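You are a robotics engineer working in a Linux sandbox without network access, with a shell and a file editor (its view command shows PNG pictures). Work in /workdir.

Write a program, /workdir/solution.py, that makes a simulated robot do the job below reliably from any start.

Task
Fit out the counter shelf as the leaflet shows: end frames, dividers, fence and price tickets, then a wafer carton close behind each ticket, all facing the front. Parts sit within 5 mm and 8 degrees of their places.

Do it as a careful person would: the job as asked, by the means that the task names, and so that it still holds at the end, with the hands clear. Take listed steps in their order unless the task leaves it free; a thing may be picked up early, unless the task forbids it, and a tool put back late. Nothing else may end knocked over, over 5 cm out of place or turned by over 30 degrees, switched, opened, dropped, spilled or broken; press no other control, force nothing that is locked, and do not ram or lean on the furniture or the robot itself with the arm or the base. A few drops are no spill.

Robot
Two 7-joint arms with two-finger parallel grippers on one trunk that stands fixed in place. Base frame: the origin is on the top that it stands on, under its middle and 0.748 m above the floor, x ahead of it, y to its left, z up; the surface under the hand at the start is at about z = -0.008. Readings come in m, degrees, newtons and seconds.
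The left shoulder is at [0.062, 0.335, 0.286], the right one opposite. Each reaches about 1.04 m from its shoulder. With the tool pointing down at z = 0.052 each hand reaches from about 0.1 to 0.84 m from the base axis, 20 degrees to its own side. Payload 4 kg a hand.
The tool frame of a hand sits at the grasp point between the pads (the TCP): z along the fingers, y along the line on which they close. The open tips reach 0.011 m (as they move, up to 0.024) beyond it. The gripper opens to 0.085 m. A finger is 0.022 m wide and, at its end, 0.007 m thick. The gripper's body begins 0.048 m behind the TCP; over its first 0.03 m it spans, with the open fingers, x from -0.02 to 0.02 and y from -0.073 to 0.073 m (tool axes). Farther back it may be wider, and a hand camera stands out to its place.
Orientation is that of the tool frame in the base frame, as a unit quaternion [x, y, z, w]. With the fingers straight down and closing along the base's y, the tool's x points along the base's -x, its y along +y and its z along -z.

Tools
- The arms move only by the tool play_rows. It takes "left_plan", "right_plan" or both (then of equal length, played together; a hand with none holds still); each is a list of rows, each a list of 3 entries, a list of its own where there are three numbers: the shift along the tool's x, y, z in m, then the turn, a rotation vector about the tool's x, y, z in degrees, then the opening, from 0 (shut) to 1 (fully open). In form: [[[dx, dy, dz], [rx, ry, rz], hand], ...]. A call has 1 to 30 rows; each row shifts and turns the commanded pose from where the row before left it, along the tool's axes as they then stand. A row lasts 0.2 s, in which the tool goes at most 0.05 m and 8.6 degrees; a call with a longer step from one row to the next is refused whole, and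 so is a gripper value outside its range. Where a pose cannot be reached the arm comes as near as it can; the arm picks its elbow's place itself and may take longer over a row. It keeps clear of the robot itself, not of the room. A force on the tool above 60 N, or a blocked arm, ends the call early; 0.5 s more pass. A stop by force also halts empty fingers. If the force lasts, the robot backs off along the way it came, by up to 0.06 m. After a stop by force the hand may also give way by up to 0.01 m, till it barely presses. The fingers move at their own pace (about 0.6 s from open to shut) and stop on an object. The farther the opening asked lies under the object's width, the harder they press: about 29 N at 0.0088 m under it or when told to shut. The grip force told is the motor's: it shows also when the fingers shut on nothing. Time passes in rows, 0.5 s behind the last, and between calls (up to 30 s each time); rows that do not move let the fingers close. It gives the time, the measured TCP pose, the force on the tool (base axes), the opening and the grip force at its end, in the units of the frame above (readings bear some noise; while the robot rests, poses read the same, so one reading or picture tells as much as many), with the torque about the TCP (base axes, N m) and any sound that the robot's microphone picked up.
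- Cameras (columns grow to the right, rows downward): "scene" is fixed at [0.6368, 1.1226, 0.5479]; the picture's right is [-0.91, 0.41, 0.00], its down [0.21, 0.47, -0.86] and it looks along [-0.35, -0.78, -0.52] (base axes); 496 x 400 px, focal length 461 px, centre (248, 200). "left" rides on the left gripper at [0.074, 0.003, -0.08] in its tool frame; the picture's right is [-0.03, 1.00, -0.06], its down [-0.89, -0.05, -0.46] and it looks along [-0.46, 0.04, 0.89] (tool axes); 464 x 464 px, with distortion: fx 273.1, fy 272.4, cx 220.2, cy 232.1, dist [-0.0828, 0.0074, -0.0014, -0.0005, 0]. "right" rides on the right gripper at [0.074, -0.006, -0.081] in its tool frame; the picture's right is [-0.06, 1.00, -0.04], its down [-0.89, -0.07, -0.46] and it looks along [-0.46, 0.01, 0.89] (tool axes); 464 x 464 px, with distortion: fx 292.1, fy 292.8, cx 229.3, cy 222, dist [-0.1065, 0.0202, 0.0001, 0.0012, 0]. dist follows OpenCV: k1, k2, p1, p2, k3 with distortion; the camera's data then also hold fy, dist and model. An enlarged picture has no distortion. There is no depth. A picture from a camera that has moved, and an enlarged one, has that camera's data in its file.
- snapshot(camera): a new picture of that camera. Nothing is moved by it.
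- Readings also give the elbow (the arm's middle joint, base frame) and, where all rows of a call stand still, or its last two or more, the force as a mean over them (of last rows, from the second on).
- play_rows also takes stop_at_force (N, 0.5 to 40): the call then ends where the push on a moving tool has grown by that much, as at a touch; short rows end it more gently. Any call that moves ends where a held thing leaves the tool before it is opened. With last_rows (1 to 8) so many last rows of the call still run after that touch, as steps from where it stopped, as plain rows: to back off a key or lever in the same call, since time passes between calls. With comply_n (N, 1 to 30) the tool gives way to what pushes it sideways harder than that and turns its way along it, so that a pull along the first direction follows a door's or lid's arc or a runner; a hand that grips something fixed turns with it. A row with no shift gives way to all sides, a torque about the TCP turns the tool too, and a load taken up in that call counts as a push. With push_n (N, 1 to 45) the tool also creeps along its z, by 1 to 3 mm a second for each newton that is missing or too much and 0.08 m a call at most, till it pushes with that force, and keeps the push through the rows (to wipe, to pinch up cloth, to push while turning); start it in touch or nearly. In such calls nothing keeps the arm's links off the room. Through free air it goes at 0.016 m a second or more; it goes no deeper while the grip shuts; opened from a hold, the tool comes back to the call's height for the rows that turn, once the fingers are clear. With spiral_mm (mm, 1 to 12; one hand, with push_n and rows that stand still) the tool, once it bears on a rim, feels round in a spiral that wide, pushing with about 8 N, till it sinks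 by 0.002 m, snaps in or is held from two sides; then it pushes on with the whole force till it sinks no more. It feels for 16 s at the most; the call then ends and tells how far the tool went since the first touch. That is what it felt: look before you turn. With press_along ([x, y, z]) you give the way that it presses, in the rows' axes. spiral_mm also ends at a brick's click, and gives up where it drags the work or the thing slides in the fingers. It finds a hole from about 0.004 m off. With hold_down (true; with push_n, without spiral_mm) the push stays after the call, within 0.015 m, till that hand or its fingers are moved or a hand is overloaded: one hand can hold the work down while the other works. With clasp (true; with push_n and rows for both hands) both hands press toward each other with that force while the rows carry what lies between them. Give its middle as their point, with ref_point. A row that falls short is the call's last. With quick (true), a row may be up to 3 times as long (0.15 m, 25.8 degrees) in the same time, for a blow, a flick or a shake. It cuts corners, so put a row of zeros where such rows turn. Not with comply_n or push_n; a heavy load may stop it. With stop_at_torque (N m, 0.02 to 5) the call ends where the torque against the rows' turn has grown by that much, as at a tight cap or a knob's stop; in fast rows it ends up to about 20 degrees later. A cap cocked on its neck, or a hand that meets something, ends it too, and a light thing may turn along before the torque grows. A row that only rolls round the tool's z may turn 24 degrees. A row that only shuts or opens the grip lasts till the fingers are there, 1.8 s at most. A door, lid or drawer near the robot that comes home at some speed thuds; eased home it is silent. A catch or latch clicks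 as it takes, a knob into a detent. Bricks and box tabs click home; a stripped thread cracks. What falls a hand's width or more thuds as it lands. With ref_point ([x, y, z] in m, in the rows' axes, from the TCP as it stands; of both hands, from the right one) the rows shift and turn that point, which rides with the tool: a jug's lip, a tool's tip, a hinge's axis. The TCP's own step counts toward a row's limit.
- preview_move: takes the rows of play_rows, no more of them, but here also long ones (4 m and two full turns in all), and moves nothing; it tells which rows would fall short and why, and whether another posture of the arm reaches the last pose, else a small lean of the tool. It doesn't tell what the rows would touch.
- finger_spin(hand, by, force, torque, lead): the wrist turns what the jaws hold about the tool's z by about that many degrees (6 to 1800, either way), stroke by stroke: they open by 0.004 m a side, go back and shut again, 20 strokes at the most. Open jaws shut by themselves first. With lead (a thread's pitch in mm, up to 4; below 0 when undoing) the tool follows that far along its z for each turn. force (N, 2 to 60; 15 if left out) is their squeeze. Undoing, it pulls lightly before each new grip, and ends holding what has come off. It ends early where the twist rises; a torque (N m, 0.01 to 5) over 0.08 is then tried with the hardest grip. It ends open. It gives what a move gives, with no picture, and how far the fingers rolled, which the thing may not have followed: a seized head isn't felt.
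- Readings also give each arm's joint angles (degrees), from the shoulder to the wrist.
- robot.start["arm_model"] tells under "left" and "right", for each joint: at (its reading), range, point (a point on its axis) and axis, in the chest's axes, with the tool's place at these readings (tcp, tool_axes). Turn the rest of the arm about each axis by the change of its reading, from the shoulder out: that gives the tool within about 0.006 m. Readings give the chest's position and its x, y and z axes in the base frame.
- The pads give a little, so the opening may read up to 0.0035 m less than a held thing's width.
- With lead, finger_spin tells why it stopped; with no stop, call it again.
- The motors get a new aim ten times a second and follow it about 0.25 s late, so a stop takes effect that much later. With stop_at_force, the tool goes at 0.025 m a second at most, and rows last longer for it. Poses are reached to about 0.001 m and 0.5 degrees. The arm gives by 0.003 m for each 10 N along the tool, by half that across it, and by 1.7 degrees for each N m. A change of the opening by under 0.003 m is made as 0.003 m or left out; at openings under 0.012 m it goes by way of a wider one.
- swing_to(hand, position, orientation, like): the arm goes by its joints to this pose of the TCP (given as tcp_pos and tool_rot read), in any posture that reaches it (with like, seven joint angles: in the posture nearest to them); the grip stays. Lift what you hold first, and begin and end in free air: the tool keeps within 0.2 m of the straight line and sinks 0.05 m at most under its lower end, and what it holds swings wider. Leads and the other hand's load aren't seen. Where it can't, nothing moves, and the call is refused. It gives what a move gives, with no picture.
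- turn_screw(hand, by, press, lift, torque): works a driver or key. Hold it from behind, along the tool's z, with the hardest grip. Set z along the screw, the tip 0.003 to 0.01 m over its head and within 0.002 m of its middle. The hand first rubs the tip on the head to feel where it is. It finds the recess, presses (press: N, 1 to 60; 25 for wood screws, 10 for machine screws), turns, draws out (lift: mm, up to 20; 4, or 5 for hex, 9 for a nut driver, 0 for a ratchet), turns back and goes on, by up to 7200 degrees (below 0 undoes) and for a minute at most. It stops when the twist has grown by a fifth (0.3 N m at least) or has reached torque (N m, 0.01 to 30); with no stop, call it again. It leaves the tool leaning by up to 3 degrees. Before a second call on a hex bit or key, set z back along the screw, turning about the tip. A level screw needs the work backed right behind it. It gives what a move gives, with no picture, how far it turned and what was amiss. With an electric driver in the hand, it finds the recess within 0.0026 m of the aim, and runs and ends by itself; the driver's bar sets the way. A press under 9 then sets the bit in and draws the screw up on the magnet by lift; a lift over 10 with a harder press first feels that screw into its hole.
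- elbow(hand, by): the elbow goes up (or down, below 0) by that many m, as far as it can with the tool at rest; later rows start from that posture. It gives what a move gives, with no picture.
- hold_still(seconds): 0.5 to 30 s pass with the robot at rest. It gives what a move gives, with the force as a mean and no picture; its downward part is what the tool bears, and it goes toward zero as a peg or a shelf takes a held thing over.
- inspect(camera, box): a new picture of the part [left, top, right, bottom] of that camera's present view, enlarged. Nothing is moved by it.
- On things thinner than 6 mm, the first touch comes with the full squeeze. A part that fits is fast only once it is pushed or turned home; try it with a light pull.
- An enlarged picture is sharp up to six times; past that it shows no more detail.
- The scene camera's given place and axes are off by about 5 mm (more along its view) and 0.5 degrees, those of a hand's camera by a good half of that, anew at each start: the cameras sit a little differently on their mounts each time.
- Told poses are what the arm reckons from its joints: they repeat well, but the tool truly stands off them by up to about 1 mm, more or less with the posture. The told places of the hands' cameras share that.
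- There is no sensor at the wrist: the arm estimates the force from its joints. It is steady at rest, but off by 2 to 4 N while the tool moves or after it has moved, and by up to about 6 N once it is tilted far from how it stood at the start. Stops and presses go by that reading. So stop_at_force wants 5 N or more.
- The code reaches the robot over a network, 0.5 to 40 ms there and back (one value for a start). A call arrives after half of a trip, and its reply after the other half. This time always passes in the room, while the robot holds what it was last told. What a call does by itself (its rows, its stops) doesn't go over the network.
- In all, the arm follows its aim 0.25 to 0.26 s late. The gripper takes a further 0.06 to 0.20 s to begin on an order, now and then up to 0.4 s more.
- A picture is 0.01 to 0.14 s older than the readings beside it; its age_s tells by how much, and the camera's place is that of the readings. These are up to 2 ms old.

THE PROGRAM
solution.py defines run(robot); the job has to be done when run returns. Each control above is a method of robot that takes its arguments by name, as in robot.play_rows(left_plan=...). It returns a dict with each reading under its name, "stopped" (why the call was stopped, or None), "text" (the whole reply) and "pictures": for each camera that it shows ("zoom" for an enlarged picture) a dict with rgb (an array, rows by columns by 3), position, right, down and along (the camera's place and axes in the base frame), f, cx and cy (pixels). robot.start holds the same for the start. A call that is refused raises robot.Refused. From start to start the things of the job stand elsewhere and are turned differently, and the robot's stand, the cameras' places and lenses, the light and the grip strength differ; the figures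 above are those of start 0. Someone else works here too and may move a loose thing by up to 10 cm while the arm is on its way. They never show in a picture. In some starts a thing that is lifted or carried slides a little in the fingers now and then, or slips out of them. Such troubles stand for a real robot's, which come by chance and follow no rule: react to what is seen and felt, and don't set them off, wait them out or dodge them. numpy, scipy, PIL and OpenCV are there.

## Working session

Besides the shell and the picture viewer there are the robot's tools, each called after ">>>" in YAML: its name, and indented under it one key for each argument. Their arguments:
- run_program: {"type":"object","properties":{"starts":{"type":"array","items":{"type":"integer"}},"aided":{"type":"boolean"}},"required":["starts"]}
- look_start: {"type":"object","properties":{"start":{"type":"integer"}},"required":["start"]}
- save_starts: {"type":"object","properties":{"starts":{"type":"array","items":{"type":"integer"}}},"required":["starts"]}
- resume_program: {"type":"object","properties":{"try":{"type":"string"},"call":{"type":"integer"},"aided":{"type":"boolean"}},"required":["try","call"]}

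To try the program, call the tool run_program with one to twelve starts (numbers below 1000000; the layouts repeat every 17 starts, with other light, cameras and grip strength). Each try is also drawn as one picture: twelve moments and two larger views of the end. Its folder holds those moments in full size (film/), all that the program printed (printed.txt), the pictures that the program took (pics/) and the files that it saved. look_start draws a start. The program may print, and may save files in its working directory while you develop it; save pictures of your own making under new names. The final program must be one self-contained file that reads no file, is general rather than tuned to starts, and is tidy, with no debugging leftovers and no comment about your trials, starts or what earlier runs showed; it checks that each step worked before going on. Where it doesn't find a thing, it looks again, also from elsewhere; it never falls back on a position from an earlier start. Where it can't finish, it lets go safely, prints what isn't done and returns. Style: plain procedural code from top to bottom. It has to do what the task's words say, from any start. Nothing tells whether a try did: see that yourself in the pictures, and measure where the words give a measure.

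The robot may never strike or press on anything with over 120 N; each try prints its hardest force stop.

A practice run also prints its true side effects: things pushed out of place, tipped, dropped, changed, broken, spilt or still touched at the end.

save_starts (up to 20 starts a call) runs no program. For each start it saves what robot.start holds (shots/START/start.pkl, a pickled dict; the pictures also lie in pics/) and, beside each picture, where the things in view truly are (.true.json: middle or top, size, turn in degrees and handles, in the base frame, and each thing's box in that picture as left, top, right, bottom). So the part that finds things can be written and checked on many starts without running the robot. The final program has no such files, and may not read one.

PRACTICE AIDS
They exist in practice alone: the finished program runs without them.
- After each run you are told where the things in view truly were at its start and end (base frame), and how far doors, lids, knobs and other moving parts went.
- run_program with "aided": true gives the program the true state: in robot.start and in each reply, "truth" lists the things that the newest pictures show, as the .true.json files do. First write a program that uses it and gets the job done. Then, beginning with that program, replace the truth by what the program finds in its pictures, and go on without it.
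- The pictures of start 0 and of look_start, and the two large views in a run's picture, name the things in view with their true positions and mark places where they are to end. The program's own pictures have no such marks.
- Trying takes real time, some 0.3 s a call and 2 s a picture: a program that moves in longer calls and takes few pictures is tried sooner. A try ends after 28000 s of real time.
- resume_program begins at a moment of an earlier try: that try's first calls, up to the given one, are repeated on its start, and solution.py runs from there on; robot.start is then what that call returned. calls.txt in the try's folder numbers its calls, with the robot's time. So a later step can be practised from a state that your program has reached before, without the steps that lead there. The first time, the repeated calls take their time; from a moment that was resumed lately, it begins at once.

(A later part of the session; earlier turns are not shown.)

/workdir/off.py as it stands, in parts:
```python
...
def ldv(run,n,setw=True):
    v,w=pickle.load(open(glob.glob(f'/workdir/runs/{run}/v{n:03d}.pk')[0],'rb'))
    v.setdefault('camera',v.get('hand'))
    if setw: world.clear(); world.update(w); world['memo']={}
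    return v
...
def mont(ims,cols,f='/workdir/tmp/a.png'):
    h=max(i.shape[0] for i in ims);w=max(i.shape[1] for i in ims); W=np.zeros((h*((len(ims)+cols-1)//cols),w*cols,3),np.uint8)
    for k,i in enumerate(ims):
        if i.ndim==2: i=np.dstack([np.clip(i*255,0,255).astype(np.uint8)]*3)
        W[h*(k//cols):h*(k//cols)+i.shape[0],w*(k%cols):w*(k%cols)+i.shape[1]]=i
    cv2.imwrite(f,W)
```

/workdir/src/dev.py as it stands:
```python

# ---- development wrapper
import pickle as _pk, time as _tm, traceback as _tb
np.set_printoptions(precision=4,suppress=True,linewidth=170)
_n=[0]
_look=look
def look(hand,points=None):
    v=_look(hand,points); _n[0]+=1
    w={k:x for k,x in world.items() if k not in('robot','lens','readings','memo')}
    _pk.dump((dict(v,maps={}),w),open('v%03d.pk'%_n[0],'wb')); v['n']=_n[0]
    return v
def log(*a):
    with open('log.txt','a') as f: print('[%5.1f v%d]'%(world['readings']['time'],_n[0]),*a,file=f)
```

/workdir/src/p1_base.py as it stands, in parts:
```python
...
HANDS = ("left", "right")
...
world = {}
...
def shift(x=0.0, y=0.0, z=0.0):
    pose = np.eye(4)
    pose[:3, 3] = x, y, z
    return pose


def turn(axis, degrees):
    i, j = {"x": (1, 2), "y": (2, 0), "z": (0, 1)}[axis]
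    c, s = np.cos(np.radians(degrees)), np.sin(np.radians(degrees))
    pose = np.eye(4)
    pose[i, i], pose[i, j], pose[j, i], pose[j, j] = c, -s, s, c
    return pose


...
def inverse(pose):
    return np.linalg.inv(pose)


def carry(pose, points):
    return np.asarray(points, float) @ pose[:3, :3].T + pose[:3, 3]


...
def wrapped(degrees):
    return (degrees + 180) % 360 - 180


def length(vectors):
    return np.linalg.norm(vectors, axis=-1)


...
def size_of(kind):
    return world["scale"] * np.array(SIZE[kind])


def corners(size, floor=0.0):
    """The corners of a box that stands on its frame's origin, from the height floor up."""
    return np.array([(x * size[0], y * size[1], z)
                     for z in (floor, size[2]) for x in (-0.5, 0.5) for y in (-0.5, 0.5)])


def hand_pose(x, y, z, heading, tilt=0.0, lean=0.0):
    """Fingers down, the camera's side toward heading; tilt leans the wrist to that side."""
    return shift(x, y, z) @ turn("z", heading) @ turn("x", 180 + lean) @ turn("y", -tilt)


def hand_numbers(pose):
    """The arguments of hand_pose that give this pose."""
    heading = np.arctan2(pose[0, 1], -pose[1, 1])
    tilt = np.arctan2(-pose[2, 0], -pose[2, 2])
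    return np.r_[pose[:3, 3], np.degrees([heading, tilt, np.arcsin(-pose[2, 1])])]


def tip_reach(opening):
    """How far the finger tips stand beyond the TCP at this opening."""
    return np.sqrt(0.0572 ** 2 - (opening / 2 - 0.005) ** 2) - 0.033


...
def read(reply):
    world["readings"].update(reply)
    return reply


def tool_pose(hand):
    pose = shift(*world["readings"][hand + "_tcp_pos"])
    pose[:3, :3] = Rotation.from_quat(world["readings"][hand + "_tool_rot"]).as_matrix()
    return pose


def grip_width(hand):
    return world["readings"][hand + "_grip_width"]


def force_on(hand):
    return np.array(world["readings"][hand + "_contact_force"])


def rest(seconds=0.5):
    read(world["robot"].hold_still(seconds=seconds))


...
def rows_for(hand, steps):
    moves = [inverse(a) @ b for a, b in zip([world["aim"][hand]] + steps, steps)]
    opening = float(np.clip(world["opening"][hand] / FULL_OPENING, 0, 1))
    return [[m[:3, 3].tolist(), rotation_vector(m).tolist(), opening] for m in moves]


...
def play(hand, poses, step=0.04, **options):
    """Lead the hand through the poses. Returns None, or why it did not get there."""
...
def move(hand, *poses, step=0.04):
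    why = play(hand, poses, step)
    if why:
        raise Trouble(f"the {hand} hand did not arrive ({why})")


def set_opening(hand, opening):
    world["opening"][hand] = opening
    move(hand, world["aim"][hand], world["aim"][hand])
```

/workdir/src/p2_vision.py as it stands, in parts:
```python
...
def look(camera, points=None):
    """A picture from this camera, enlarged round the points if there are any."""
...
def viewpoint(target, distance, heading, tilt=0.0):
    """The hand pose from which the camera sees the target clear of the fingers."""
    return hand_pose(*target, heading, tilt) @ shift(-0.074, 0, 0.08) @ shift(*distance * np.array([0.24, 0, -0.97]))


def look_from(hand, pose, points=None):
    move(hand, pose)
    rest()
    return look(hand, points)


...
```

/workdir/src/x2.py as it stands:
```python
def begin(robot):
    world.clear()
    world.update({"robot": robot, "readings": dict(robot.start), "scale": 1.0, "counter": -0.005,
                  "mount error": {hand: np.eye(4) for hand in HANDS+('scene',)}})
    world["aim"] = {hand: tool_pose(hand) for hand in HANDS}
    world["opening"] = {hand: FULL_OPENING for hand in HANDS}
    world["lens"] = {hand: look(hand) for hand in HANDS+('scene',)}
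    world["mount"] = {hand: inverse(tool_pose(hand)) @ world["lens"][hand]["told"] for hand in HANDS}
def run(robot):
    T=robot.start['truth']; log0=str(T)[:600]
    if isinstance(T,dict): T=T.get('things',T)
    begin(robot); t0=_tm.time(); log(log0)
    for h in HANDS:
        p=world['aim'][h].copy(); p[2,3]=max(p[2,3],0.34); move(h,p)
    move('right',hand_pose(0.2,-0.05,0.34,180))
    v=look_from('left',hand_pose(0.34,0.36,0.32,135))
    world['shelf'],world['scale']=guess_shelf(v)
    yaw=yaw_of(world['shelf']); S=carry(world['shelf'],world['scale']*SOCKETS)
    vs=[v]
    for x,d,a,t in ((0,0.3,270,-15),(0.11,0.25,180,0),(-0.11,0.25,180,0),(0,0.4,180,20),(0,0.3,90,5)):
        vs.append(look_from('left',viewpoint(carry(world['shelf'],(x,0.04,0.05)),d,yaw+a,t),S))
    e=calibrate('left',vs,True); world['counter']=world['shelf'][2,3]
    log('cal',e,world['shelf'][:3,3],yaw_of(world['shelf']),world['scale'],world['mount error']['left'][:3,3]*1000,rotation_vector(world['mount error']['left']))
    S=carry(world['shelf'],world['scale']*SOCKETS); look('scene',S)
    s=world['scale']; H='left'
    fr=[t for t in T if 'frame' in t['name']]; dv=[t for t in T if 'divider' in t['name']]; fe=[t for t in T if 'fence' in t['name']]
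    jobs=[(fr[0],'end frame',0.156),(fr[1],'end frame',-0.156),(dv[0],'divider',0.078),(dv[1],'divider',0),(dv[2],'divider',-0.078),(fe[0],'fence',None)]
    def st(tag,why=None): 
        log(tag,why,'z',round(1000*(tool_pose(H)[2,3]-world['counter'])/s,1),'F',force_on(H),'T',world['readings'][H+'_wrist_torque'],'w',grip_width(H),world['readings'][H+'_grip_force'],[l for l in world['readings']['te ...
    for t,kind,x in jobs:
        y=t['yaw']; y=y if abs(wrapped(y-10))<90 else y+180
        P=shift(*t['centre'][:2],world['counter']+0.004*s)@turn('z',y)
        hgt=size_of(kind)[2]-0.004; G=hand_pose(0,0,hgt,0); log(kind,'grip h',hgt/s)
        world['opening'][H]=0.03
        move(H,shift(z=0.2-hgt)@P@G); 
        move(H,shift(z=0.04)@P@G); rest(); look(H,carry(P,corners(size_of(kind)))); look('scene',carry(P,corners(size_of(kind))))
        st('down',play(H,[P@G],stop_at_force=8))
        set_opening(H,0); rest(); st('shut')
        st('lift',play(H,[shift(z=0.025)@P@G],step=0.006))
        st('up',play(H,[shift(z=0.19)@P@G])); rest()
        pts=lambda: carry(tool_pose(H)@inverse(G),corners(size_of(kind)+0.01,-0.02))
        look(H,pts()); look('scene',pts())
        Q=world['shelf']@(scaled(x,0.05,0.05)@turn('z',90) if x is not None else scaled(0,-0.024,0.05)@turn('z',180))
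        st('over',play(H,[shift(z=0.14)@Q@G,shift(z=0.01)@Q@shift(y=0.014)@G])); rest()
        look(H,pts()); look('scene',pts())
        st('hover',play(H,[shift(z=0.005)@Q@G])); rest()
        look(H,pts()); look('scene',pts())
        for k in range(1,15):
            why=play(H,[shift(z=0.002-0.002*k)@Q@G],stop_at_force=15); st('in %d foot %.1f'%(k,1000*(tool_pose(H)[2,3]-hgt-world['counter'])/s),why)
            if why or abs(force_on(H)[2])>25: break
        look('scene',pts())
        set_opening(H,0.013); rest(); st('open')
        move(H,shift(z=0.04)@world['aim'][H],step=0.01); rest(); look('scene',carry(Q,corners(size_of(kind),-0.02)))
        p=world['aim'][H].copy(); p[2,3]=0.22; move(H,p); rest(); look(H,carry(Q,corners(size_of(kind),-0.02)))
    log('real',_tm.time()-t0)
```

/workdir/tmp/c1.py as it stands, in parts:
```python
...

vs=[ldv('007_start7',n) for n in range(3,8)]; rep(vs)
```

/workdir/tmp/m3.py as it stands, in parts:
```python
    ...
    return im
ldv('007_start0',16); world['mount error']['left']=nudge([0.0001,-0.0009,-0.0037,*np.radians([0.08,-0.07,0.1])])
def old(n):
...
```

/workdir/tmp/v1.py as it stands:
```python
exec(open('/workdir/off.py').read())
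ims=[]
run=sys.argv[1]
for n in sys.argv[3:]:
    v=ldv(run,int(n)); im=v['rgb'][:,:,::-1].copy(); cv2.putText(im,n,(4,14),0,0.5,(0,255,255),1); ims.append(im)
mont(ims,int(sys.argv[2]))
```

```bash
cd /workdir; python3 - <<'E'
s=open('/workdir/src/x2.py').read()
a=s.index("def run(robot):")
s=s[:a]+'''def run(robot):
    T=robot.start['truth']
    begin(robot)
    def truth(cam='scene'): return robot.snapshot(camera=cam)['truth']
    def st(H,tag,why=None): 
        extra=[l for l in world['readings']['text'].split('\\n') if not l.startswith(('left_','right_','chest','time','left joints allow','right joints allow'))]
        log(H,tag,why and why[:30],hand_numbers(tool_pose(H)).round(4),'F',force_on(H),'w',grip_width(H),world['readings'][H+'_grip_force'],world['readings'][H+'_joint angles'],extra)
    sh=[t for t in T if t['name']=='counter shelf'][0]; s=world['scale']=sh['size'][0]/0.336; z0=world['counter']=sh['foot_top_z'][0]
    for h in HANDS:
        p=world['aim'][h].copy(); p[2,3]=max(p[2,3],0.34); move(h,p)
    move('right',hand_pose(0.2,-0.05,0.34,180))
    H='left'; kind='divider'; t=[t for t in T if kind in t['name']][-1]
    y=t['yaw']; y=y if abs(wrapped(y-10))<90 else y+180
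    P=shift(*t['centre'][:2],z0+0.004*s)@turn('z',y); hgt=size_of(kind)[2]-0.004; G=hand_pose(0,0,hgt,0)
    world['opening'][H]=0.03
    move(H,shift(z=0.2-hgt)@P@G,shift(z=0.04)@P@G); play(H,[P@G],stop_at_force=8); set_opening(H,0)
    play(H,[shift(z=0.025)@P@G],step=0.006); play(H,[shift(z=0.12)@P@G])
    Q=shift(0.22,0.66,z0+0.002)@turn('z',90)@turn('x',25)
    move(H,shift(z=0.1)@Q@G,Q@G); set_opening(H,0.06); move(H,Q@G@shift(z=-0.15))
    for a,tl in((0,0),(90,15),(180,0),(90,-20)): look_from(H,viewpoint([0.25,0.66,0],0.3,a,tl))
    t=[t for t in truth(H) if kind in t['name'] and t['tilt']>60][0]; log(t)
    y=t['yaw']; y=y if abs(wrapped(y-90))<90 else y+180
    P=shift(*t['centre'][:2],z0+0.002*s)@turn('z',y)@turn('x',90)@shift(z=-size_of(kind)[2]/2)
    # pinch the low bar off centre
    c=carry(P,np.array([0.03,0,0.026])*s); A=hand_pose(c[0],c[1],z0+tip_reach(0.014),y)
    world['opening'][H]=0.014
    move(H,shift(z=0.1)@A,shift(z=0.015)@A); look(H)
    st(H,'touch',play(H,[shift(z=-0.004)@A],step=0.001,stop_at_force=6)); rest(); st(H,'rest')
    set_opening(H,0); st(H,'shut'); GA=inverse(P)@tool_pose(H)
    st(H,'lift',play(H,[shift(z=0.03)@A],step=0.006)); look(H)
    def chk(h,g,name):
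        M=tool_pose(h)@inverse(g)@shift(z=size_of(kind)[2]/2); c=[t for cam in('scene','left','right') for t in truth(cam) if name in t['name']]
        t=min(c,key=lambda t:length(M[:3,3]-t['centre'])); log('   inhand',(carry(inverse(M),t['centre'])*1000).round(1),t['tilt'],'want',np.degrees(np.arccos(M[2,2])).round(1))
    chk(H,GA,kind)
    move(H,shift(z=0.33)@A,hand_pose(0.35,0.4,0.34,90))
    GB=hand_pose(-0.02,0,hgt,0)
    for hd in (0,180):
        A2=hand_pose(0.33,0.1,0.36,90,45)@turn('z',hd+90)
        B2=A2@inverse(GA)@GB; log('cand',hand_numbers(A2),hand_numbers(B2),B2[:3,2])
        if B2[2,2]<0: break
    st(H,'present',play(H,[A2])); chk(H,GA,kind)
    R='right'; world['opening'][R]=0.03
    st(R,'pre',play(R,[B2@shift(z=-0.12)]))
    for dx in (0,0.01,0.02,0.03,0.04,0.05):
        X=A2@inverse(GA)@shift(dx)@GB
        log(dx,robot.preview_move(right_plan=rows_for(R,[X@shift(z=-0.06),X]))['text'][:300])
    st(R,'in',play(R,[B2],stop_at_force=8)); look('scene',carry(A2@inverse(GA),corners((0.2,0.2,0.2),-0.05))); look(R); look(H)
    set_opening(R,0); st(R,'shut'); st(H,'other'); set_opening(H,0.014); st(H,'back',play(H,[A2@shift(z=-0.12)],step=0.01)); chk(R,GB,kind)
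    move(H,hand_pose(0.4,0.55,0.34,45))
    P=shift(0.37,0.17,z0+0.003)@turn('z',45)@turn('x',10)
    move(R,shift(z=0.25)@P@GB); st(R,'lay',play(R,[P@GB],stop_at_force=8)); set_opening(R,0.04); move(R,shift(z=0.25)@P@GB)
    # carton
    move(R,viewpoint([0.12,0.15,0.06],0.34,45)); T=truth(R)
    kind='carton'; t=[t for t in T if 'pandan' in t['name']][0]; y=t['yaw']%180
    P=shift(*t['centre'][:2],z0+0.004*s)@turn('z',y); G=hand_pose(0,0,size_of(kind)[2]-0.008,0)
    world['opening'][R]=0.045; move(R,shift(z=0.06)@P@G); play(R,[P@G],stop_at_force=8)
    for o in (0.003,0.0,-0.003): set_opening(R,0.03*s+o); rest(); st(R,'carton %g'%o)
    st(R,'lift',play(R,[shift(z=0.012)@P@G],step=0.004)); chk(R,G,'pandan'); st(R,'dn',play(R,[shift(z=-0.004)@P@G],step=0.002,stop_at_force=6)); set_opening(R,0.045); move(R,shift(z=0.1)@P@G)
    # ticket
    kind='ticket'; t=[t for t in T if 'green price' in t['name']][0]; y=t['yaw']%180
    P=shift(*t['centre'][:2],z0+0.004*s)@turn('z',y)@turn('x',4); G=hand_pose(0,0,size_of(kind)[2]+0.008,0)
    world['opening'][R]=0.016; move(R,P@G@shift(z=-0.16)); st(R,'tk',play(R,[P@G],stop_at_force=8)); look(R); look('scene',carry(P,corners((0.2,0.2,0.2))))
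    set_opening(R,0); st(R,'shut'); st(R,'lift',play(R,[P@G@shift(z=-0.16)],step=0.008)); chk(R,G,'green price'); look(R)
    Q=shift(0.3,0.03,z0+0.002)@turn('z',45)@turn('x',20)
    move(R,shift(z=0.2)@Q@G); st(R,'lay',play(R,[Q@G],stop_at_force=8)); set_opening(R,0.04); move(R,Q@G@shift(z=-0.2))
    for a,tl in((0,0),(90,15),(180,0)): look_from(R,viewpoint([0.3,0.03,0],0.36,a,tl))
    t=[t for t in truth(R) if 'green price' in t['name']][0]; log(t)
    A=hand_pose(*t['centre'][:2],z0+tip_reach(0.06*s),t['yaw']%180); world['opening'][R]=0.06*s+0.008
    move(R,shift(z=0.2)@A,shift(z=0.015)@A); st(R,'touch',play(R,[shift(z=-0.008)@A],step=0.001,stop_at_force=6))
    move(R,shift(z=tip_reach(0.06*s)-tip_reach(0.06*s+0.008))@tool_pose(R)); set_opening(R,0.06*s-0.002); rest(); st(R,'shut')
    st(R,'lift',play(R,[shift(z=0.03)@A],step=0.006)); look(R); log([t for t in truth(R) if 'green price' in t['name']])
    play(R,[shift(z=0.002)@A],step=0.006); set_opening(R,0.08); move(R,shift(z=0.2)@A)
'''
open('/workdir/src/x4.py','w').write(s)
E
cd src; cat p1_base.py p2_vision.py dev.py x4.py > ../solution.py
```

```text
(no output)
```

>>> run_program:
  starts: [0]
  aided: true

```text
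start 0: the program crashed; ended at 41 s after 28 calls; force stops 1, the hardest at 110 N; side effects: wj counter shelf is still touched; picture: runs/011_start0/film.png
truly, at the start (base frame, m): counter shelf middle [0.319, 0.304, 0.066], turned -134.0 degrees; wire fence middle [0.542, 0.602, 0.024], turned -40.0 degrees; tall end frame middle [0.57, 0.453, 0.045], turned -130.0 degrees; tall end frame middle [0.526, 0.49, 0.045], turned -130.0 degrees; low wire divider middle [0.48, 0.53, 0.026], turned -130.0 degrees; low wire divider middle [0.435, 0.568, 0.026], turned -130.0 degrees; low wire divider middle [0.391, 0.605, 0.026], turned -130.0 degrees; raspberry wafer carton middle [0.073, 0.087, 0.056], turned 48.0 degrees; yellow price ticket middle [0.085, 0.194, 0.02], turned 48.0 degrees; honey wafer carton middle [0.119, 0.045, 0.056], turned 48.0 degrees; green price ticket middle [0.027, 0.129, 0.02], turned 48.0 degrees; pandan wafer carton middle [0.178, 0.109, 0.056], turned -132.0 degrees; purple price ticket middle [0.053, 0.223, 0.02], turned 48.0 degrees; taro wafer carton middle [0.131, 0.151, 0.056], turned -133.0 degrees; counter shelf leaflet middle [0.561, 0.068, 0.125], turned -147.0 degrees; drilled block middle [0.496, 0.548, 0.001], turned -130.0 degrees
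truly, at the end (base frame, m): counter shelf middle [0.321, 0.302, 0.066], turned -135.0 degrees; wire fence middle [0.541, 0.603, 0.024], turned -40.0 degrees; tall end frame middle [0.57, 0.454, 0.045], turned -130.0 degrees; tall end frame middle [0.526, 0.491, 0.045], turned -130.0 degrees; low wire divider middle [0.479, 0.531, 0.026], turned -130.0 degrees; low wire divider middle [0.435, 0.568, 0.026], turned -130.0 degrees; raspberry wafer carton middle [0.073, 0.087, 0.056], turned 48.0 degrees; yellow price ticket middle [0.085, 0.194, 0.02], turned 48.0 degrees; honey wafer carton middle [0.119, 0.045, 0.056], turned 48.0 degrees; green price ticket middle [0.027, 0.129, 0.02], turned 48.0 degrees; pandan wafer carton middle [0.178, 0.109, 0.056], turned -132.0 degrees; purple price ticket middle [0.053, 0.223, 0.02], turned 48.0 degrees; taro wafer carton middle [0.131, 0.151, 0.056], turned -133.0 degrees; drilled block middle [0.495, 0.548, 0.001], turned -130.0 degrees; counter shelf leaflet middle [0.561, 0.068, 0.125], turned -147.0 degrees; delivery insert middle [0.091, 0.129, 0.002], turned -132.0 degrees
Traceback (most recent call last):
  File "solution.py", line 483, in run
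    move(H,shift(z=0.1)@A,shift(z=0.015)@A); look(H)
    ~~~~^^^^^^^^^^^^^^^^^^^^^^^^^^^^^^^^^^^
  File "solution.py", line 227, in move
    raise Trouble(f"the {hand} hand did not arrive ({why})")
<run_path>.Trouble: the left hand did not arrive (stopped in row 15 (left hand): the force on the tool passed its limit at 110 N (the readings are from after the stop); the commanded pose is now the measured one)
```

```bash
cd /workdir; cut -c1-420 runs/011_start0/log.txt | sed 's/  */ /g'
```

```text
[ 36.9 v7] {'name': 'low wire divider', 'centre': [0.44, 0.391, -0.687], 'size': [0.1, 0.004, 0.06], 'yaw': -176.0, 'tilt': 88, 'foot_top_z': [-0.691, -0.684]}
```

```bash
cd /workdir; python3 tmp/v1.py 011_start0 4 4 5 6 7
```

```text
(no output)
```

View /workdir/tmp/a.png

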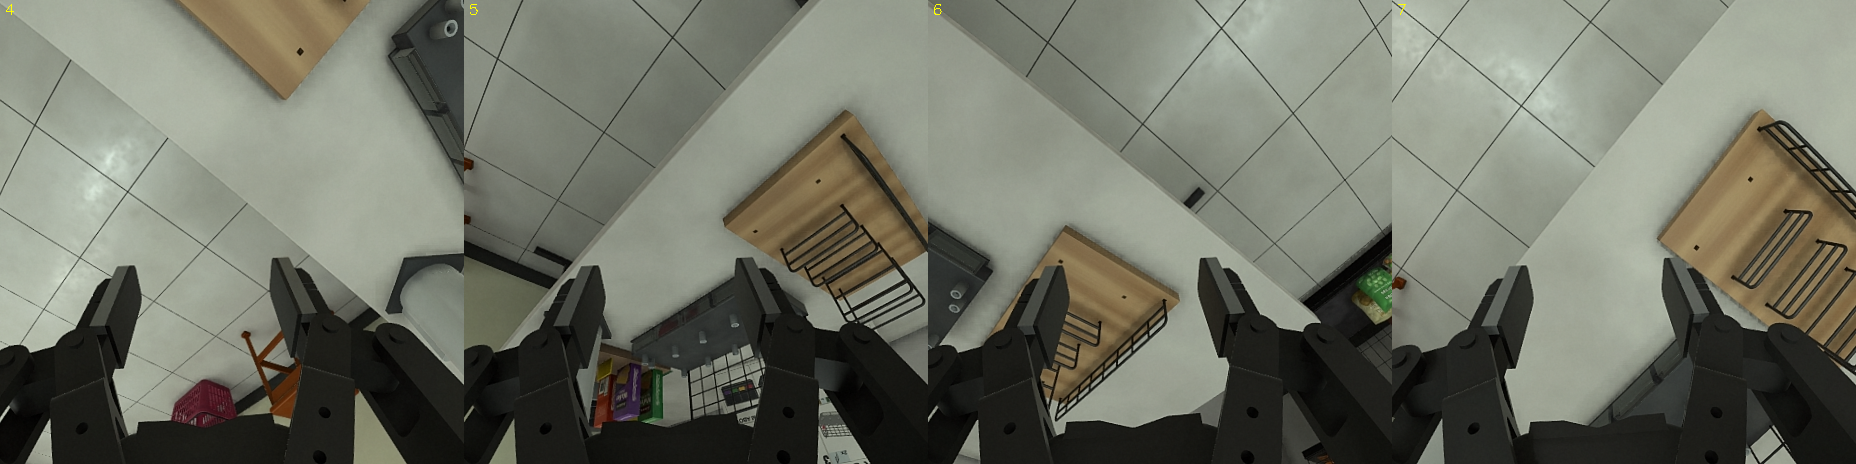

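```bash
cd /workdir; sed -i "s/Q=shift(0.22,0.66,z0+0.002)@turn('z',90)/Q=shift(0.27,0.54,z0+0.002)@turn('z',55)/; s/viewpoint(\[0.25,0.66,0\],0.3,a,tl)/viewpoint([0.3,0.52,0],0.33,a,tl)/; s/((0,0),(90,15),(180,0),(90,-20))/((0,0),(90,15),(160,0),(-70,10))/" src/x4.py; cd src; cat p1_base.py p2_vision.py dev.py x4.py > ../solution.py
```

```text
(no output)
```

>>> run_program:
  starts: [0]
  aided: true

```text
start 0: the program crashed; ended at 73 s after 55 calls; force stops 0; side effects: wj divider is still touched; picture: runs/012_start0/film.png
truly, at the start (base frame, m): counter shelf middle [0.319, 0.304, 0.066], turned -134.0 degrees; wire fence middle [0.542, 0.602, 0.024], turned -40.0 degrees; tall end frame middle [0.57, 0.453, 0.045], turned -130.0 degrees; tall end frame middle [0.526, 0.49, 0.045], turned -130.0 degrees; low wire divider middle [0.48, 0.53, 0.026], turned -130.0 degrees; low wire divider middle [0.435, 0.568, 0.026], turned -130.0 degrees; low wire divider middle [0.391, 0.605, 0.026], turned -130.0 degrees; raspberry wafer carton middle [0.073, 0.087, 0.056], turned 48.0 degrees; yellow price ticket middle [0.085, 0.194, 0.02], turned 48.0 degrees; honey wafer carton middle [0.119, 0.045, 0.056], turned 48.0 degrees; green price ticket middle [0.027, 0.129, 0.02], turned 48.0 degrees; pandan wafer carton middle [0.178, 0.109, 0.056], turned -132.0 degrees; purple price ticket middle [0.053, 0.223, 0.02], turned 48.0 degrees; taro wafer carton middle [0.131, 0.151, 0.056], turned -133.0 degrees; counter shelf leaflet middle [0.561, 0.068, 0.125], turned -147.0 degrees; drilled block middle [0.496, 0.548, 0.001], turned -130.0 degrees
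truly, at the end (base frame, m): counter shelf middle [0.319, 0.304, 0.066], turned -134.0 degrees; wire fence middle [0.541, 0.603, 0.024], turned -40.0 degrees; tall end frame middle [0.57, 0.453, 0.045], turned -130.0 degrees; tall end frame middle [0.526, 0.491, 0.045], turned -130.0 degrees; low wire divider middle [0.479, 0.53, 0.026], turned -130.0 degrees; low wire divider middle [0.435, 0.568, 0.026], turned -130.0 degrees; low wire divider middle [0.299, 0.08, 0.345], turned 180.0 degrees; red price ticket middle [-0.005, 0.159, 0.02], turned 48.0 degrees; raspberry wafer carton middle [0.073, 0.087, 0.056], turned 48.0 degrees; yellow price ticket middle [0.085, 0.194, 0.02], turned 48.0 degrees; honey wafer carton middle [0.119, 0.045, 0.056], turned 48.0 degrees; green price ticket middle [0.027, 0.129, 0.02], turned 48.0 degrees; pandan wafer carton middle [0.178, 0.109, 0.056], turned -132.0 degrees; purple price ticket middle [0.053, 0.223, 0.02], turned 48.0 degrees; taro wafer carton middle [0.131, 0.151, 0.056], turned -133.0 degrees; counter shelf leaflet middle [0.561, 0.068, 0.125], turned -147.0 degrees
Traceback (most recent call last):
  File "solution.py", line 504, in run
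    set_opening(R,0); st(R,'shut'); st(H,'other'); set_opening(H,0.014); st(H,'back',play(H,[A2@shift(z=-0.12)],step=0.01)); chk(R,GB,kind)
    ~~~~~~~~~~~^^^^^
  File "solution.py", line 232, in set_opening
    move(hand, world["aim"][hand], world["aim"][hand])
    ~~~~^^^^^^^^^^^^^^^^^^^^^^^^^^^^^^^^^^^^^^^^^^^^^^
  File "solution.py", line 227, in move
    raise Trouble(f"the {hand} hand did not arrive ({why})")
<run_path>.Trouble: the right hand did not arrive (stopped in row 2 (left hand): the held thing left the tool; the commanded pose is now the measured one)
```

```bash
cd /workdir; cut -c1-420 runs/012_start0/log.txt | sed 's/  */ /g'
```

```text
[ 39.1 v7] {'name': 'low wire divider', 'centre': [0.28, 0.533, -0.006], 'size': [0.1, 0.004, 0.06], 'yaw': -125.0, 'tilt': 90, 'foot_top_z': [-0.008, -0.004]}
[ 48.1 v8] left touch stopped in row 18 (left hand): [ 0.2935 0.5604 0.0165 55.0261 0.1016 0.0529] F [ 0.2 -0.1 1.3] w 0.0143 0.0 [-23.7, 37.8, 28.8, 129.8, -47.9, 23.4, 37.8] ["stopped in row 18 (left hand): the force on the tool changed by as much as was asked; the commanded pose now lies on the row's line, as far along as the tool got"]
[ 49.1 v8] left rest None [ 0.2936 0.5603 0.0165 54.9244 0.1017 0.0529] F [ 0.3 -0.2 1. ] w 0.0143 0.2 [-23.7, 37.8, 28.8, 129.8, -47.9, 23.4, 37.8] []
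[ 50.4 v8] left shut None [ 0.2936 0.5603 0.0165 54.9244 0.1017 0.0529] F [ 0.3 -0.3 0.9] w 0.0037 24.7 [-23.7, 37.8, 28.8, 129.8, -48.0, 23.3, 37.8] []
[ 52.0 v8] left lift None [ 0.2926 0.5588 0.0459 54.9244 0.1017 0.0529] F [ 1.6 -2. -1.2] w 0.0037 24.8 [-19.0, 33.7, 35.0, 129.4, -41.7, 28.5, 32.4] []
[ 52.0 v9] inhand [-0.2 -0.3 -1.1] 90 want 90.0
[ 55.7 v9] cand [ 0.33 0.1 0.36 -0. -0. -45. ] [ 0.2799 0.0624 0.3656 0.1437 -0.026 44.947 ] [-0.0013 0.7065 -0.7078]
[ 59.0 v9] left present None [ 0.3289 0.098 0.36 -0.639 -0.639 -45.2813] F [-0.1 1.3 -1.5] w 0.0037 24.1 [31.0, -3.7, 27.2, 117.4, -47.0, 70.0, 15.1] []
[ 59.0 v9] inhand [ 0.2 0.8 -0.9] 45 want 44.7
[ 65.4 v9] right pre None [ 0.2798 -0.022 0.4503 0.3621 -0.2745 45.1334] F [ 1.9 -0.8 -0.1] w 0.0309 0.0 [39.6, -11.2, 13.9, 106.4, -40.7, 67.7, -14.8] []
[ 65.4 v9] 0 every row is in reach
[ 65.4 v9] 0.01 every row is in reach
[ 65.4 v9] 0.02 every row is in reach
[ 65.4 v9] 0.03 every row is in reach
[ 65.4 v9] 0.04 every row is in reach
[ 65.4 v9] 0.05 every row is in reach
[ 71.6 v9] right in None [ 0.2804 0.0622 0.3663 0.3621 -0.2745 45.1334] F [ 2.3 -0.5 -0.8] w 0.0309 0.1 [44.4, -1.5, 6.3, 114.4, -49.0, 47.4, -9.6] []
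```

```bash
cd /workdir; python3 tmp/v1.py 012_start0 3 5 8 9 10 11 12; tail -4 runs/012_start0/calls.txt | cut -c1-250
```

```text
52 71.7 s inspect
53 71.7 s snapshot
54 71.8 s snapshot
55 73.3 s play_rows
```

View /workdir/tmp/a.png

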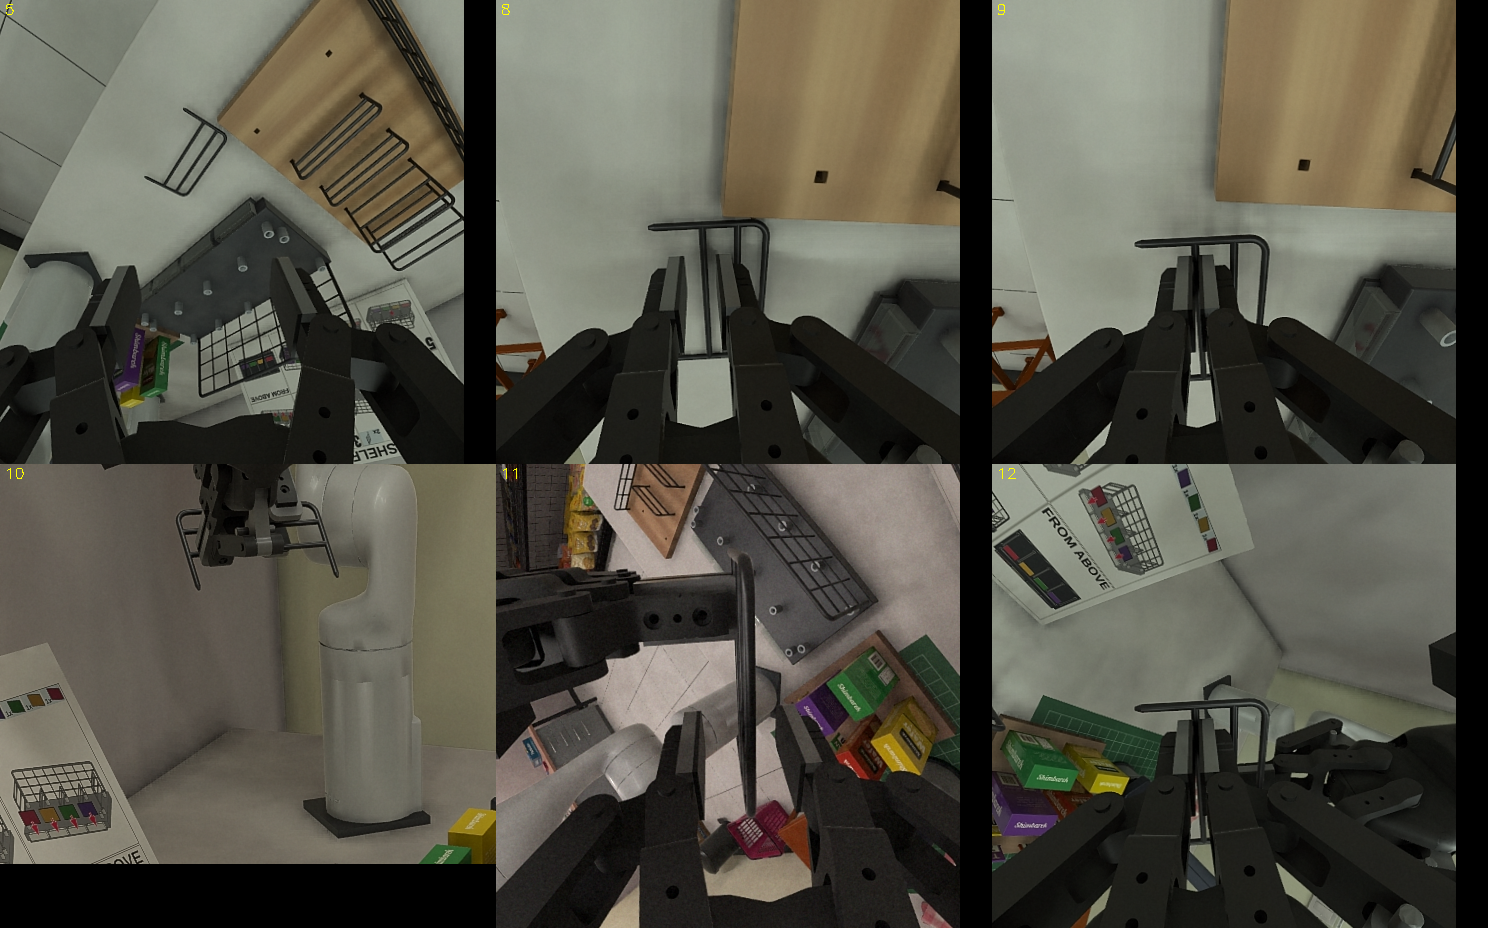

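```bash
cd /workdir; python3 - <<'E'
s=open('/workdir/src/x4.py').read()
s=s.replace("def run(robot):","def set_opening(h,o):\n    world['opening'][h]=o; play(h,[world['aim'][h]]*2)\ndef run(robot):")
s=s.replace("R='right'; world","B2=tool_pose(H)@inverse(GA)@GB; R='right'; world")
open('/workdir/src/x4.py','w').write(s)
E
cd src; cat p1_base.py p2_vision.py dev.py x4.py > ../solution.py
```

```text
(no output)
```

>>> run_program:
  starts: [0]
  aided: true

```text
start 0: the program ran to its end; ended at 175 s after 117 calls; force stops 0; side effects: none; picture: runs/013_start0/film.png
truly, at the start (base frame, m): counter shelf middle [0.319, 0.304, 0.066], turned -134.0 degrees; wire fence middle [0.542, 0.602, 0.024], turned -40.0 degrees; tall end frame middle [0.57, 0.453, 0.045], turned -130.0 degrees; tall end frame middle [0.526, 0.49, 0.045], turned -130.0 degrees; low wire divider middle [0.48, 0.53, 0.026], turned -130.0 degrees; low wire divider middle [0.435, 0.568, 0.026], turned -130.0 degrees; low wire divider middle [0.391, 0.605, 0.026], turned -130.0 degrees; raspberry wafer carton middle [0.073, 0.087, 0.056], turned 48.0 degrees; yellow price ticket middle [0.085, 0.194, 0.02], turned 48.0 degrees; honey wafer carton middle [0.119, 0.045, 0.056], turned 48.0 degrees; green price ticket middle [0.027, 0.129, 0.02], turned 48.0 degrees; pandan wafer carton middle [0.178, 0.109, 0.056], turned -132.0 degrees; purple price ticket middle [0.053, 0.223, 0.02], turned 48.0 degrees; taro wafer carton middle [0.131, 0.151, 0.056], turned -133.0 degrees; counter shelf leaflet middle [0.561, 0.068, 0.125], turned -147.0 degrees; drilled block middle [0.496, 0.548, 0.001], turned -130.0 degrees
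truly, at the end (base frame, m): counter shelf middle [0.319, 0.304, 0.066], turned -134.0 degrees; wire fence middle [0.541, 0.603, 0.024], turned -40.0 degrees; tall end frame middle [0.57, 0.454, 0.045], turned -130.0 degrees; tall end frame middle [0.525, 0.491, 0.045], turned -130.0 degrees; low wire divider middle [0.478, 0.531, 0.026], turned -130.0 degrees; low wire divider middle [0.434, 0.568, 0.026], turned -130.0 degrees; low wire divider middle [0.369, 0.175, -0.006], turned -147.0 degrees; red price ticket middle [-0.005, 0.157, 0.02], turned 48.0 degrees; raspberry wafer carton middle [0.081, 0.08, 0.059], turned 48.0 degrees; yellow price ticket middle [0.085, 0.192, 0.02], turned 48.0 degrees; honey wafer carton middle [0.121, 0.044, 0.056], turned 48.0 degrees; green price ticket middle [0.311, 0.017, -0.006], turned 51.0 degrees; pandan wafer carton middle [0.179, 0.109, 0.056], turned -132.0 degrees; purple price ticket middle [0.053, 0.222, 0.02], turned 48.0 degrees; taro wafer carton middle [0.132, 0.151, 0.056], turned -133.0 degrees; counter shelf leaflet middle [0.58, 0.058, 0.125], turned -142.0 degrees
```

```bash
cd /workdir; tail -n +17 runs/013_start0/log.txt | sed 's/  */ /g' | cut -c1-230
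```

```text
[ 70.3 v9] right in None [ 0.2827 0.0653 0.3682 -0.4857 0.5734 45.0265] F [ 2.5 -2.2 0.7] w 0.0309 0.1 [44.9, -1.0, 6.8, 113.4, -48.7, 47.9, -10.8] []
[ 71.7 v12] right shut None [ 0.2827 0.0651 0.3681 -1.322 0.7959 45.0217] F [ 1.7 -1.2 -0.1] w 0.0037 24.3 [45.0, -1.2, 6.6, 113.6, -48.5, 47.4, -11.6] []
[ 71.7 v12] left other None [ 0.3324 0.1017 0.3615 0.0621 0.1497 -45.0282] F [ 0.4 1.3 -0.5] w 0.0037 23.9 [36.4, -3.5, 33.2, 116.7, -46.4, 70.8, 14.6] []
[ 76.0 v12] left back None [ 0.3321 0.1871 0.4455 0.2118 0.2118 -45.0279] F [ 2.3 0.9 -1.1] w 0.0139 0.0 [29.8, -6.8, 40.6, 102.7, -39.8, 91.7, 12.2] []
[ 76.0 v12] inhand [ 0.1 0.1 -1. ] 45 want 45.0
[ 92.2 v12] right lay None [ 0.3628 0.1497 0.05 44.8323 0.1063 9.9719] F [-0.2 -0.7 0.1] w 0.0037 24.1 [53.8, 49.3, 2.7, 81.3, -15.9, 49.3, 3.1] []
[105.4 v12] right carton 0.003 None [ 0.1779 0.1095 0.1086 48.0065 0.1512 -0.058 ] F [-1.2 0.3 -1.8] w 0.032 0.1 [77.7, 33.2, 4.2, 101.1, -3.1, 46.0, -24.0] []
[107.4 v12] right carton 0 None [ 0.1779 0.1095 0.1086 48.0065 0.1512 -0.058 ] F [-1.3 0.5 -1.5] w 0.0289 0.1 [77.7, 33.2, 4.2, 101.1, -3.1, 46.0, -24.0] []
[109.4 v12] right carton -0.003 None [ 0.1778 0.1095 0.1087 48.0065 0.1512 -0.058 ] F [-1.3 0.5 -1.5] w 0.0286 6.0 [77.7, 33.2, 4.2, 101.1, -3.1, 46.0, -24.0] []
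[110.5 v12] right lift None [ 0.178 0.1094 0.121 48.0065 0.1512 -0.058 ] F [-1.1 -0.4 -1.1] w 0.0286 5.9 [77.7, 32.0, 4.2, 100.4, -2.9, 47.8, -24.2] []
[110.5 v12] inhand [-0.2 -0.2 -0.7] 0 want 0.2
[112.7 v12] right dn stopped in row 8 (right hand): [ 0.1779 0.1098 0.1085 48.0065 0.1512 -0.058 ] F [-0.9 -1.1 0.1] w 0.0286 6.1 [77.6, 33.3, 4.1, 101.0, -3.0, 46.0, -24.2] ["stopped in row 8 (right hand): the force on the tool c
[123.4 v12] right tk None [ 0.0297 0.1267 0.0521 48.0593 -0.202 3.5487] F [-2. 0.4 1.7] w 0.016 0.1 [92.1, 38.2, 0.0, 106.1, -4.3, 33.1, -40.4] []
[124.8 v14] right shut None [ 0.0309 0.1262 0.0519 48.0561 -0.0972 3.5953] F [ 0.8 -2.4 0. ] w 0.0027 23.8 [91.6, 38.2, -0.2, 106.3, -4.4, 33.0, -40.0] []
[129.3 v14] right lift None [ 0.038 0.1186 0.2112 48.054 -0.0278 4.0024] F [-0.1 0. -1.3] w 0.0027 23.7 [90.3, 22.4, -0.6, 97.1, -3.1, 57.7, -41.1] []
[129.3 v14] inhand [-0.3 0.2 -0.2] 4 want 4.0
[139.7 v15] right lay stopped in row 5 (right hand): [ 0.314 0.0163 0.0651 44.8069 -0.0843 20.1557] F [-0.2 -0.6 -1.4] w 0.0027 23.7 [40.5, 37.3, 1.8, 109.9, -34.1, 39.9, 33.6] ["stopped in row 5 (right hand): the force on the too
[154.2 v18] {'name': 'green price ticket', 'centre': [0.311, 0.017, -0.006], 'size': [0.058, 0.003, 0.048], 'yaw': 51.0, 'tilt': 90, 'foot_top_z': [-0.008, -0.005]}
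[165.1 v18] right touch stopped in row 22 (right hand) [ 0.3109 0.0181 0.0097 51.1828 -0.1033 -0.0495] F [-0.6 -0.4 0.1] w 0.066 0.1 [59.6, 42.2, 8.0, 110.4, -11.3, 28.0, 7.5] ["stopped in row 22 (right hand): the force on the too
[168.9 v18] right shut None [ 0.3106 0.0173 0.012 51.0795 -0.2563 0.0046] F [0.8 1.6 3.3] w 0.0561 0.9 [59.5, 41.8, 8.0, 110.6, -11.3, 28.1, 7.5] []
[170.4 v18] right lift None [ 0.3111 0.0158 0.0399 51.1827 -0.2067 -0.099 ] F [-1. -0.6 -1.5] w 0.0561 0.0 [60.2, 38.3, 9.0, 110.2, -10.2, 32.1, 6.7] []
[170.4 v19] [{'name': 'green price ticket', 'centre': [0.311, 0.017, -0.006], 'size': [0.058, 0.003, 0.048], 'yaw': 51.0, 'tilt': 90, 'foot_top_z': [-0.008, -0.005]}]
```

```bash
cd /workdir; cat > tmp/col.py <<'E'
exec(open('/workdir/off.py').read())
tiles=[]
for run in ['007_start0','007_start7','008_start1','008_start5','008_start8','008_start10','008_start11','008_start12','008_start16']:
    g=np.median(np.concatenate([ldv(run,n)['rgb'].reshape(-1,3)/(ldv(run,n)['rgb'].reshape(-1,3).mean(1,keepdims=True)+1e-3) for n in(11,12,13)]),0)
    H=np.zeros((100,360)); 
    for n in(14,15,16):
        im=ldv(run,n)['rgb'].astype(np.float32)/g.astype(np.float32)
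        hsv=cv2.cvtColor(cv2.GaussianBlur(im,(0,0),0.8),cv2.COLOR_RGB2HSV).reshape(-1,3); hsv=hsv[hsv[:,2]>25]
        H+=np.histogram2d(hsv[:,1],(hsv[:,0]+60)%360,bins=(100,360),range=((0,1),(0,360)))[0]
    t=np.clip(np.log1p(H[::-1])/6,0,1); t=cv2.resize(cv2.applyColorMap((t*255).astype(np.uint8),cv2.COLORMAP_INFERNO),(720,200),interpolation=0)
    for h in range(0,360,30): x=((h+60)%360)*2; cv2.line(t,(x,0),(x,200),(90,90,90)); cv2.putText(t,str(h),(x+2,196),0,0.35,(0,255,0))
    for s_ in(0.25,0.5,0.75): cv2.line(t,(0,int(200-200*s_)),(720,int(200-200*s_)),(90,90,90))
    t[0]=255; tiles.append(t); print(run,g)
mont(tiles,2)
E
python3 tmp/col.py
```

```text
007_start0 [1.0048 1.0324 0.9647]
007_start7 [1.1111 0.946  0.9456]
008_start1 [1.0588 0.9734 0.9713]
008_start5 [0.9574 0.989  1.056 ]
008_start8 [1.0296 0.9954 0.9789]
008_start10 [1.0126 0.971  1.0181]
008_start11 [1.044  0.9878 0.9706]
008_start12 [1.066  1.0404 0.8936]
008_start16 [1.0654 0.9464 0.9912]
```

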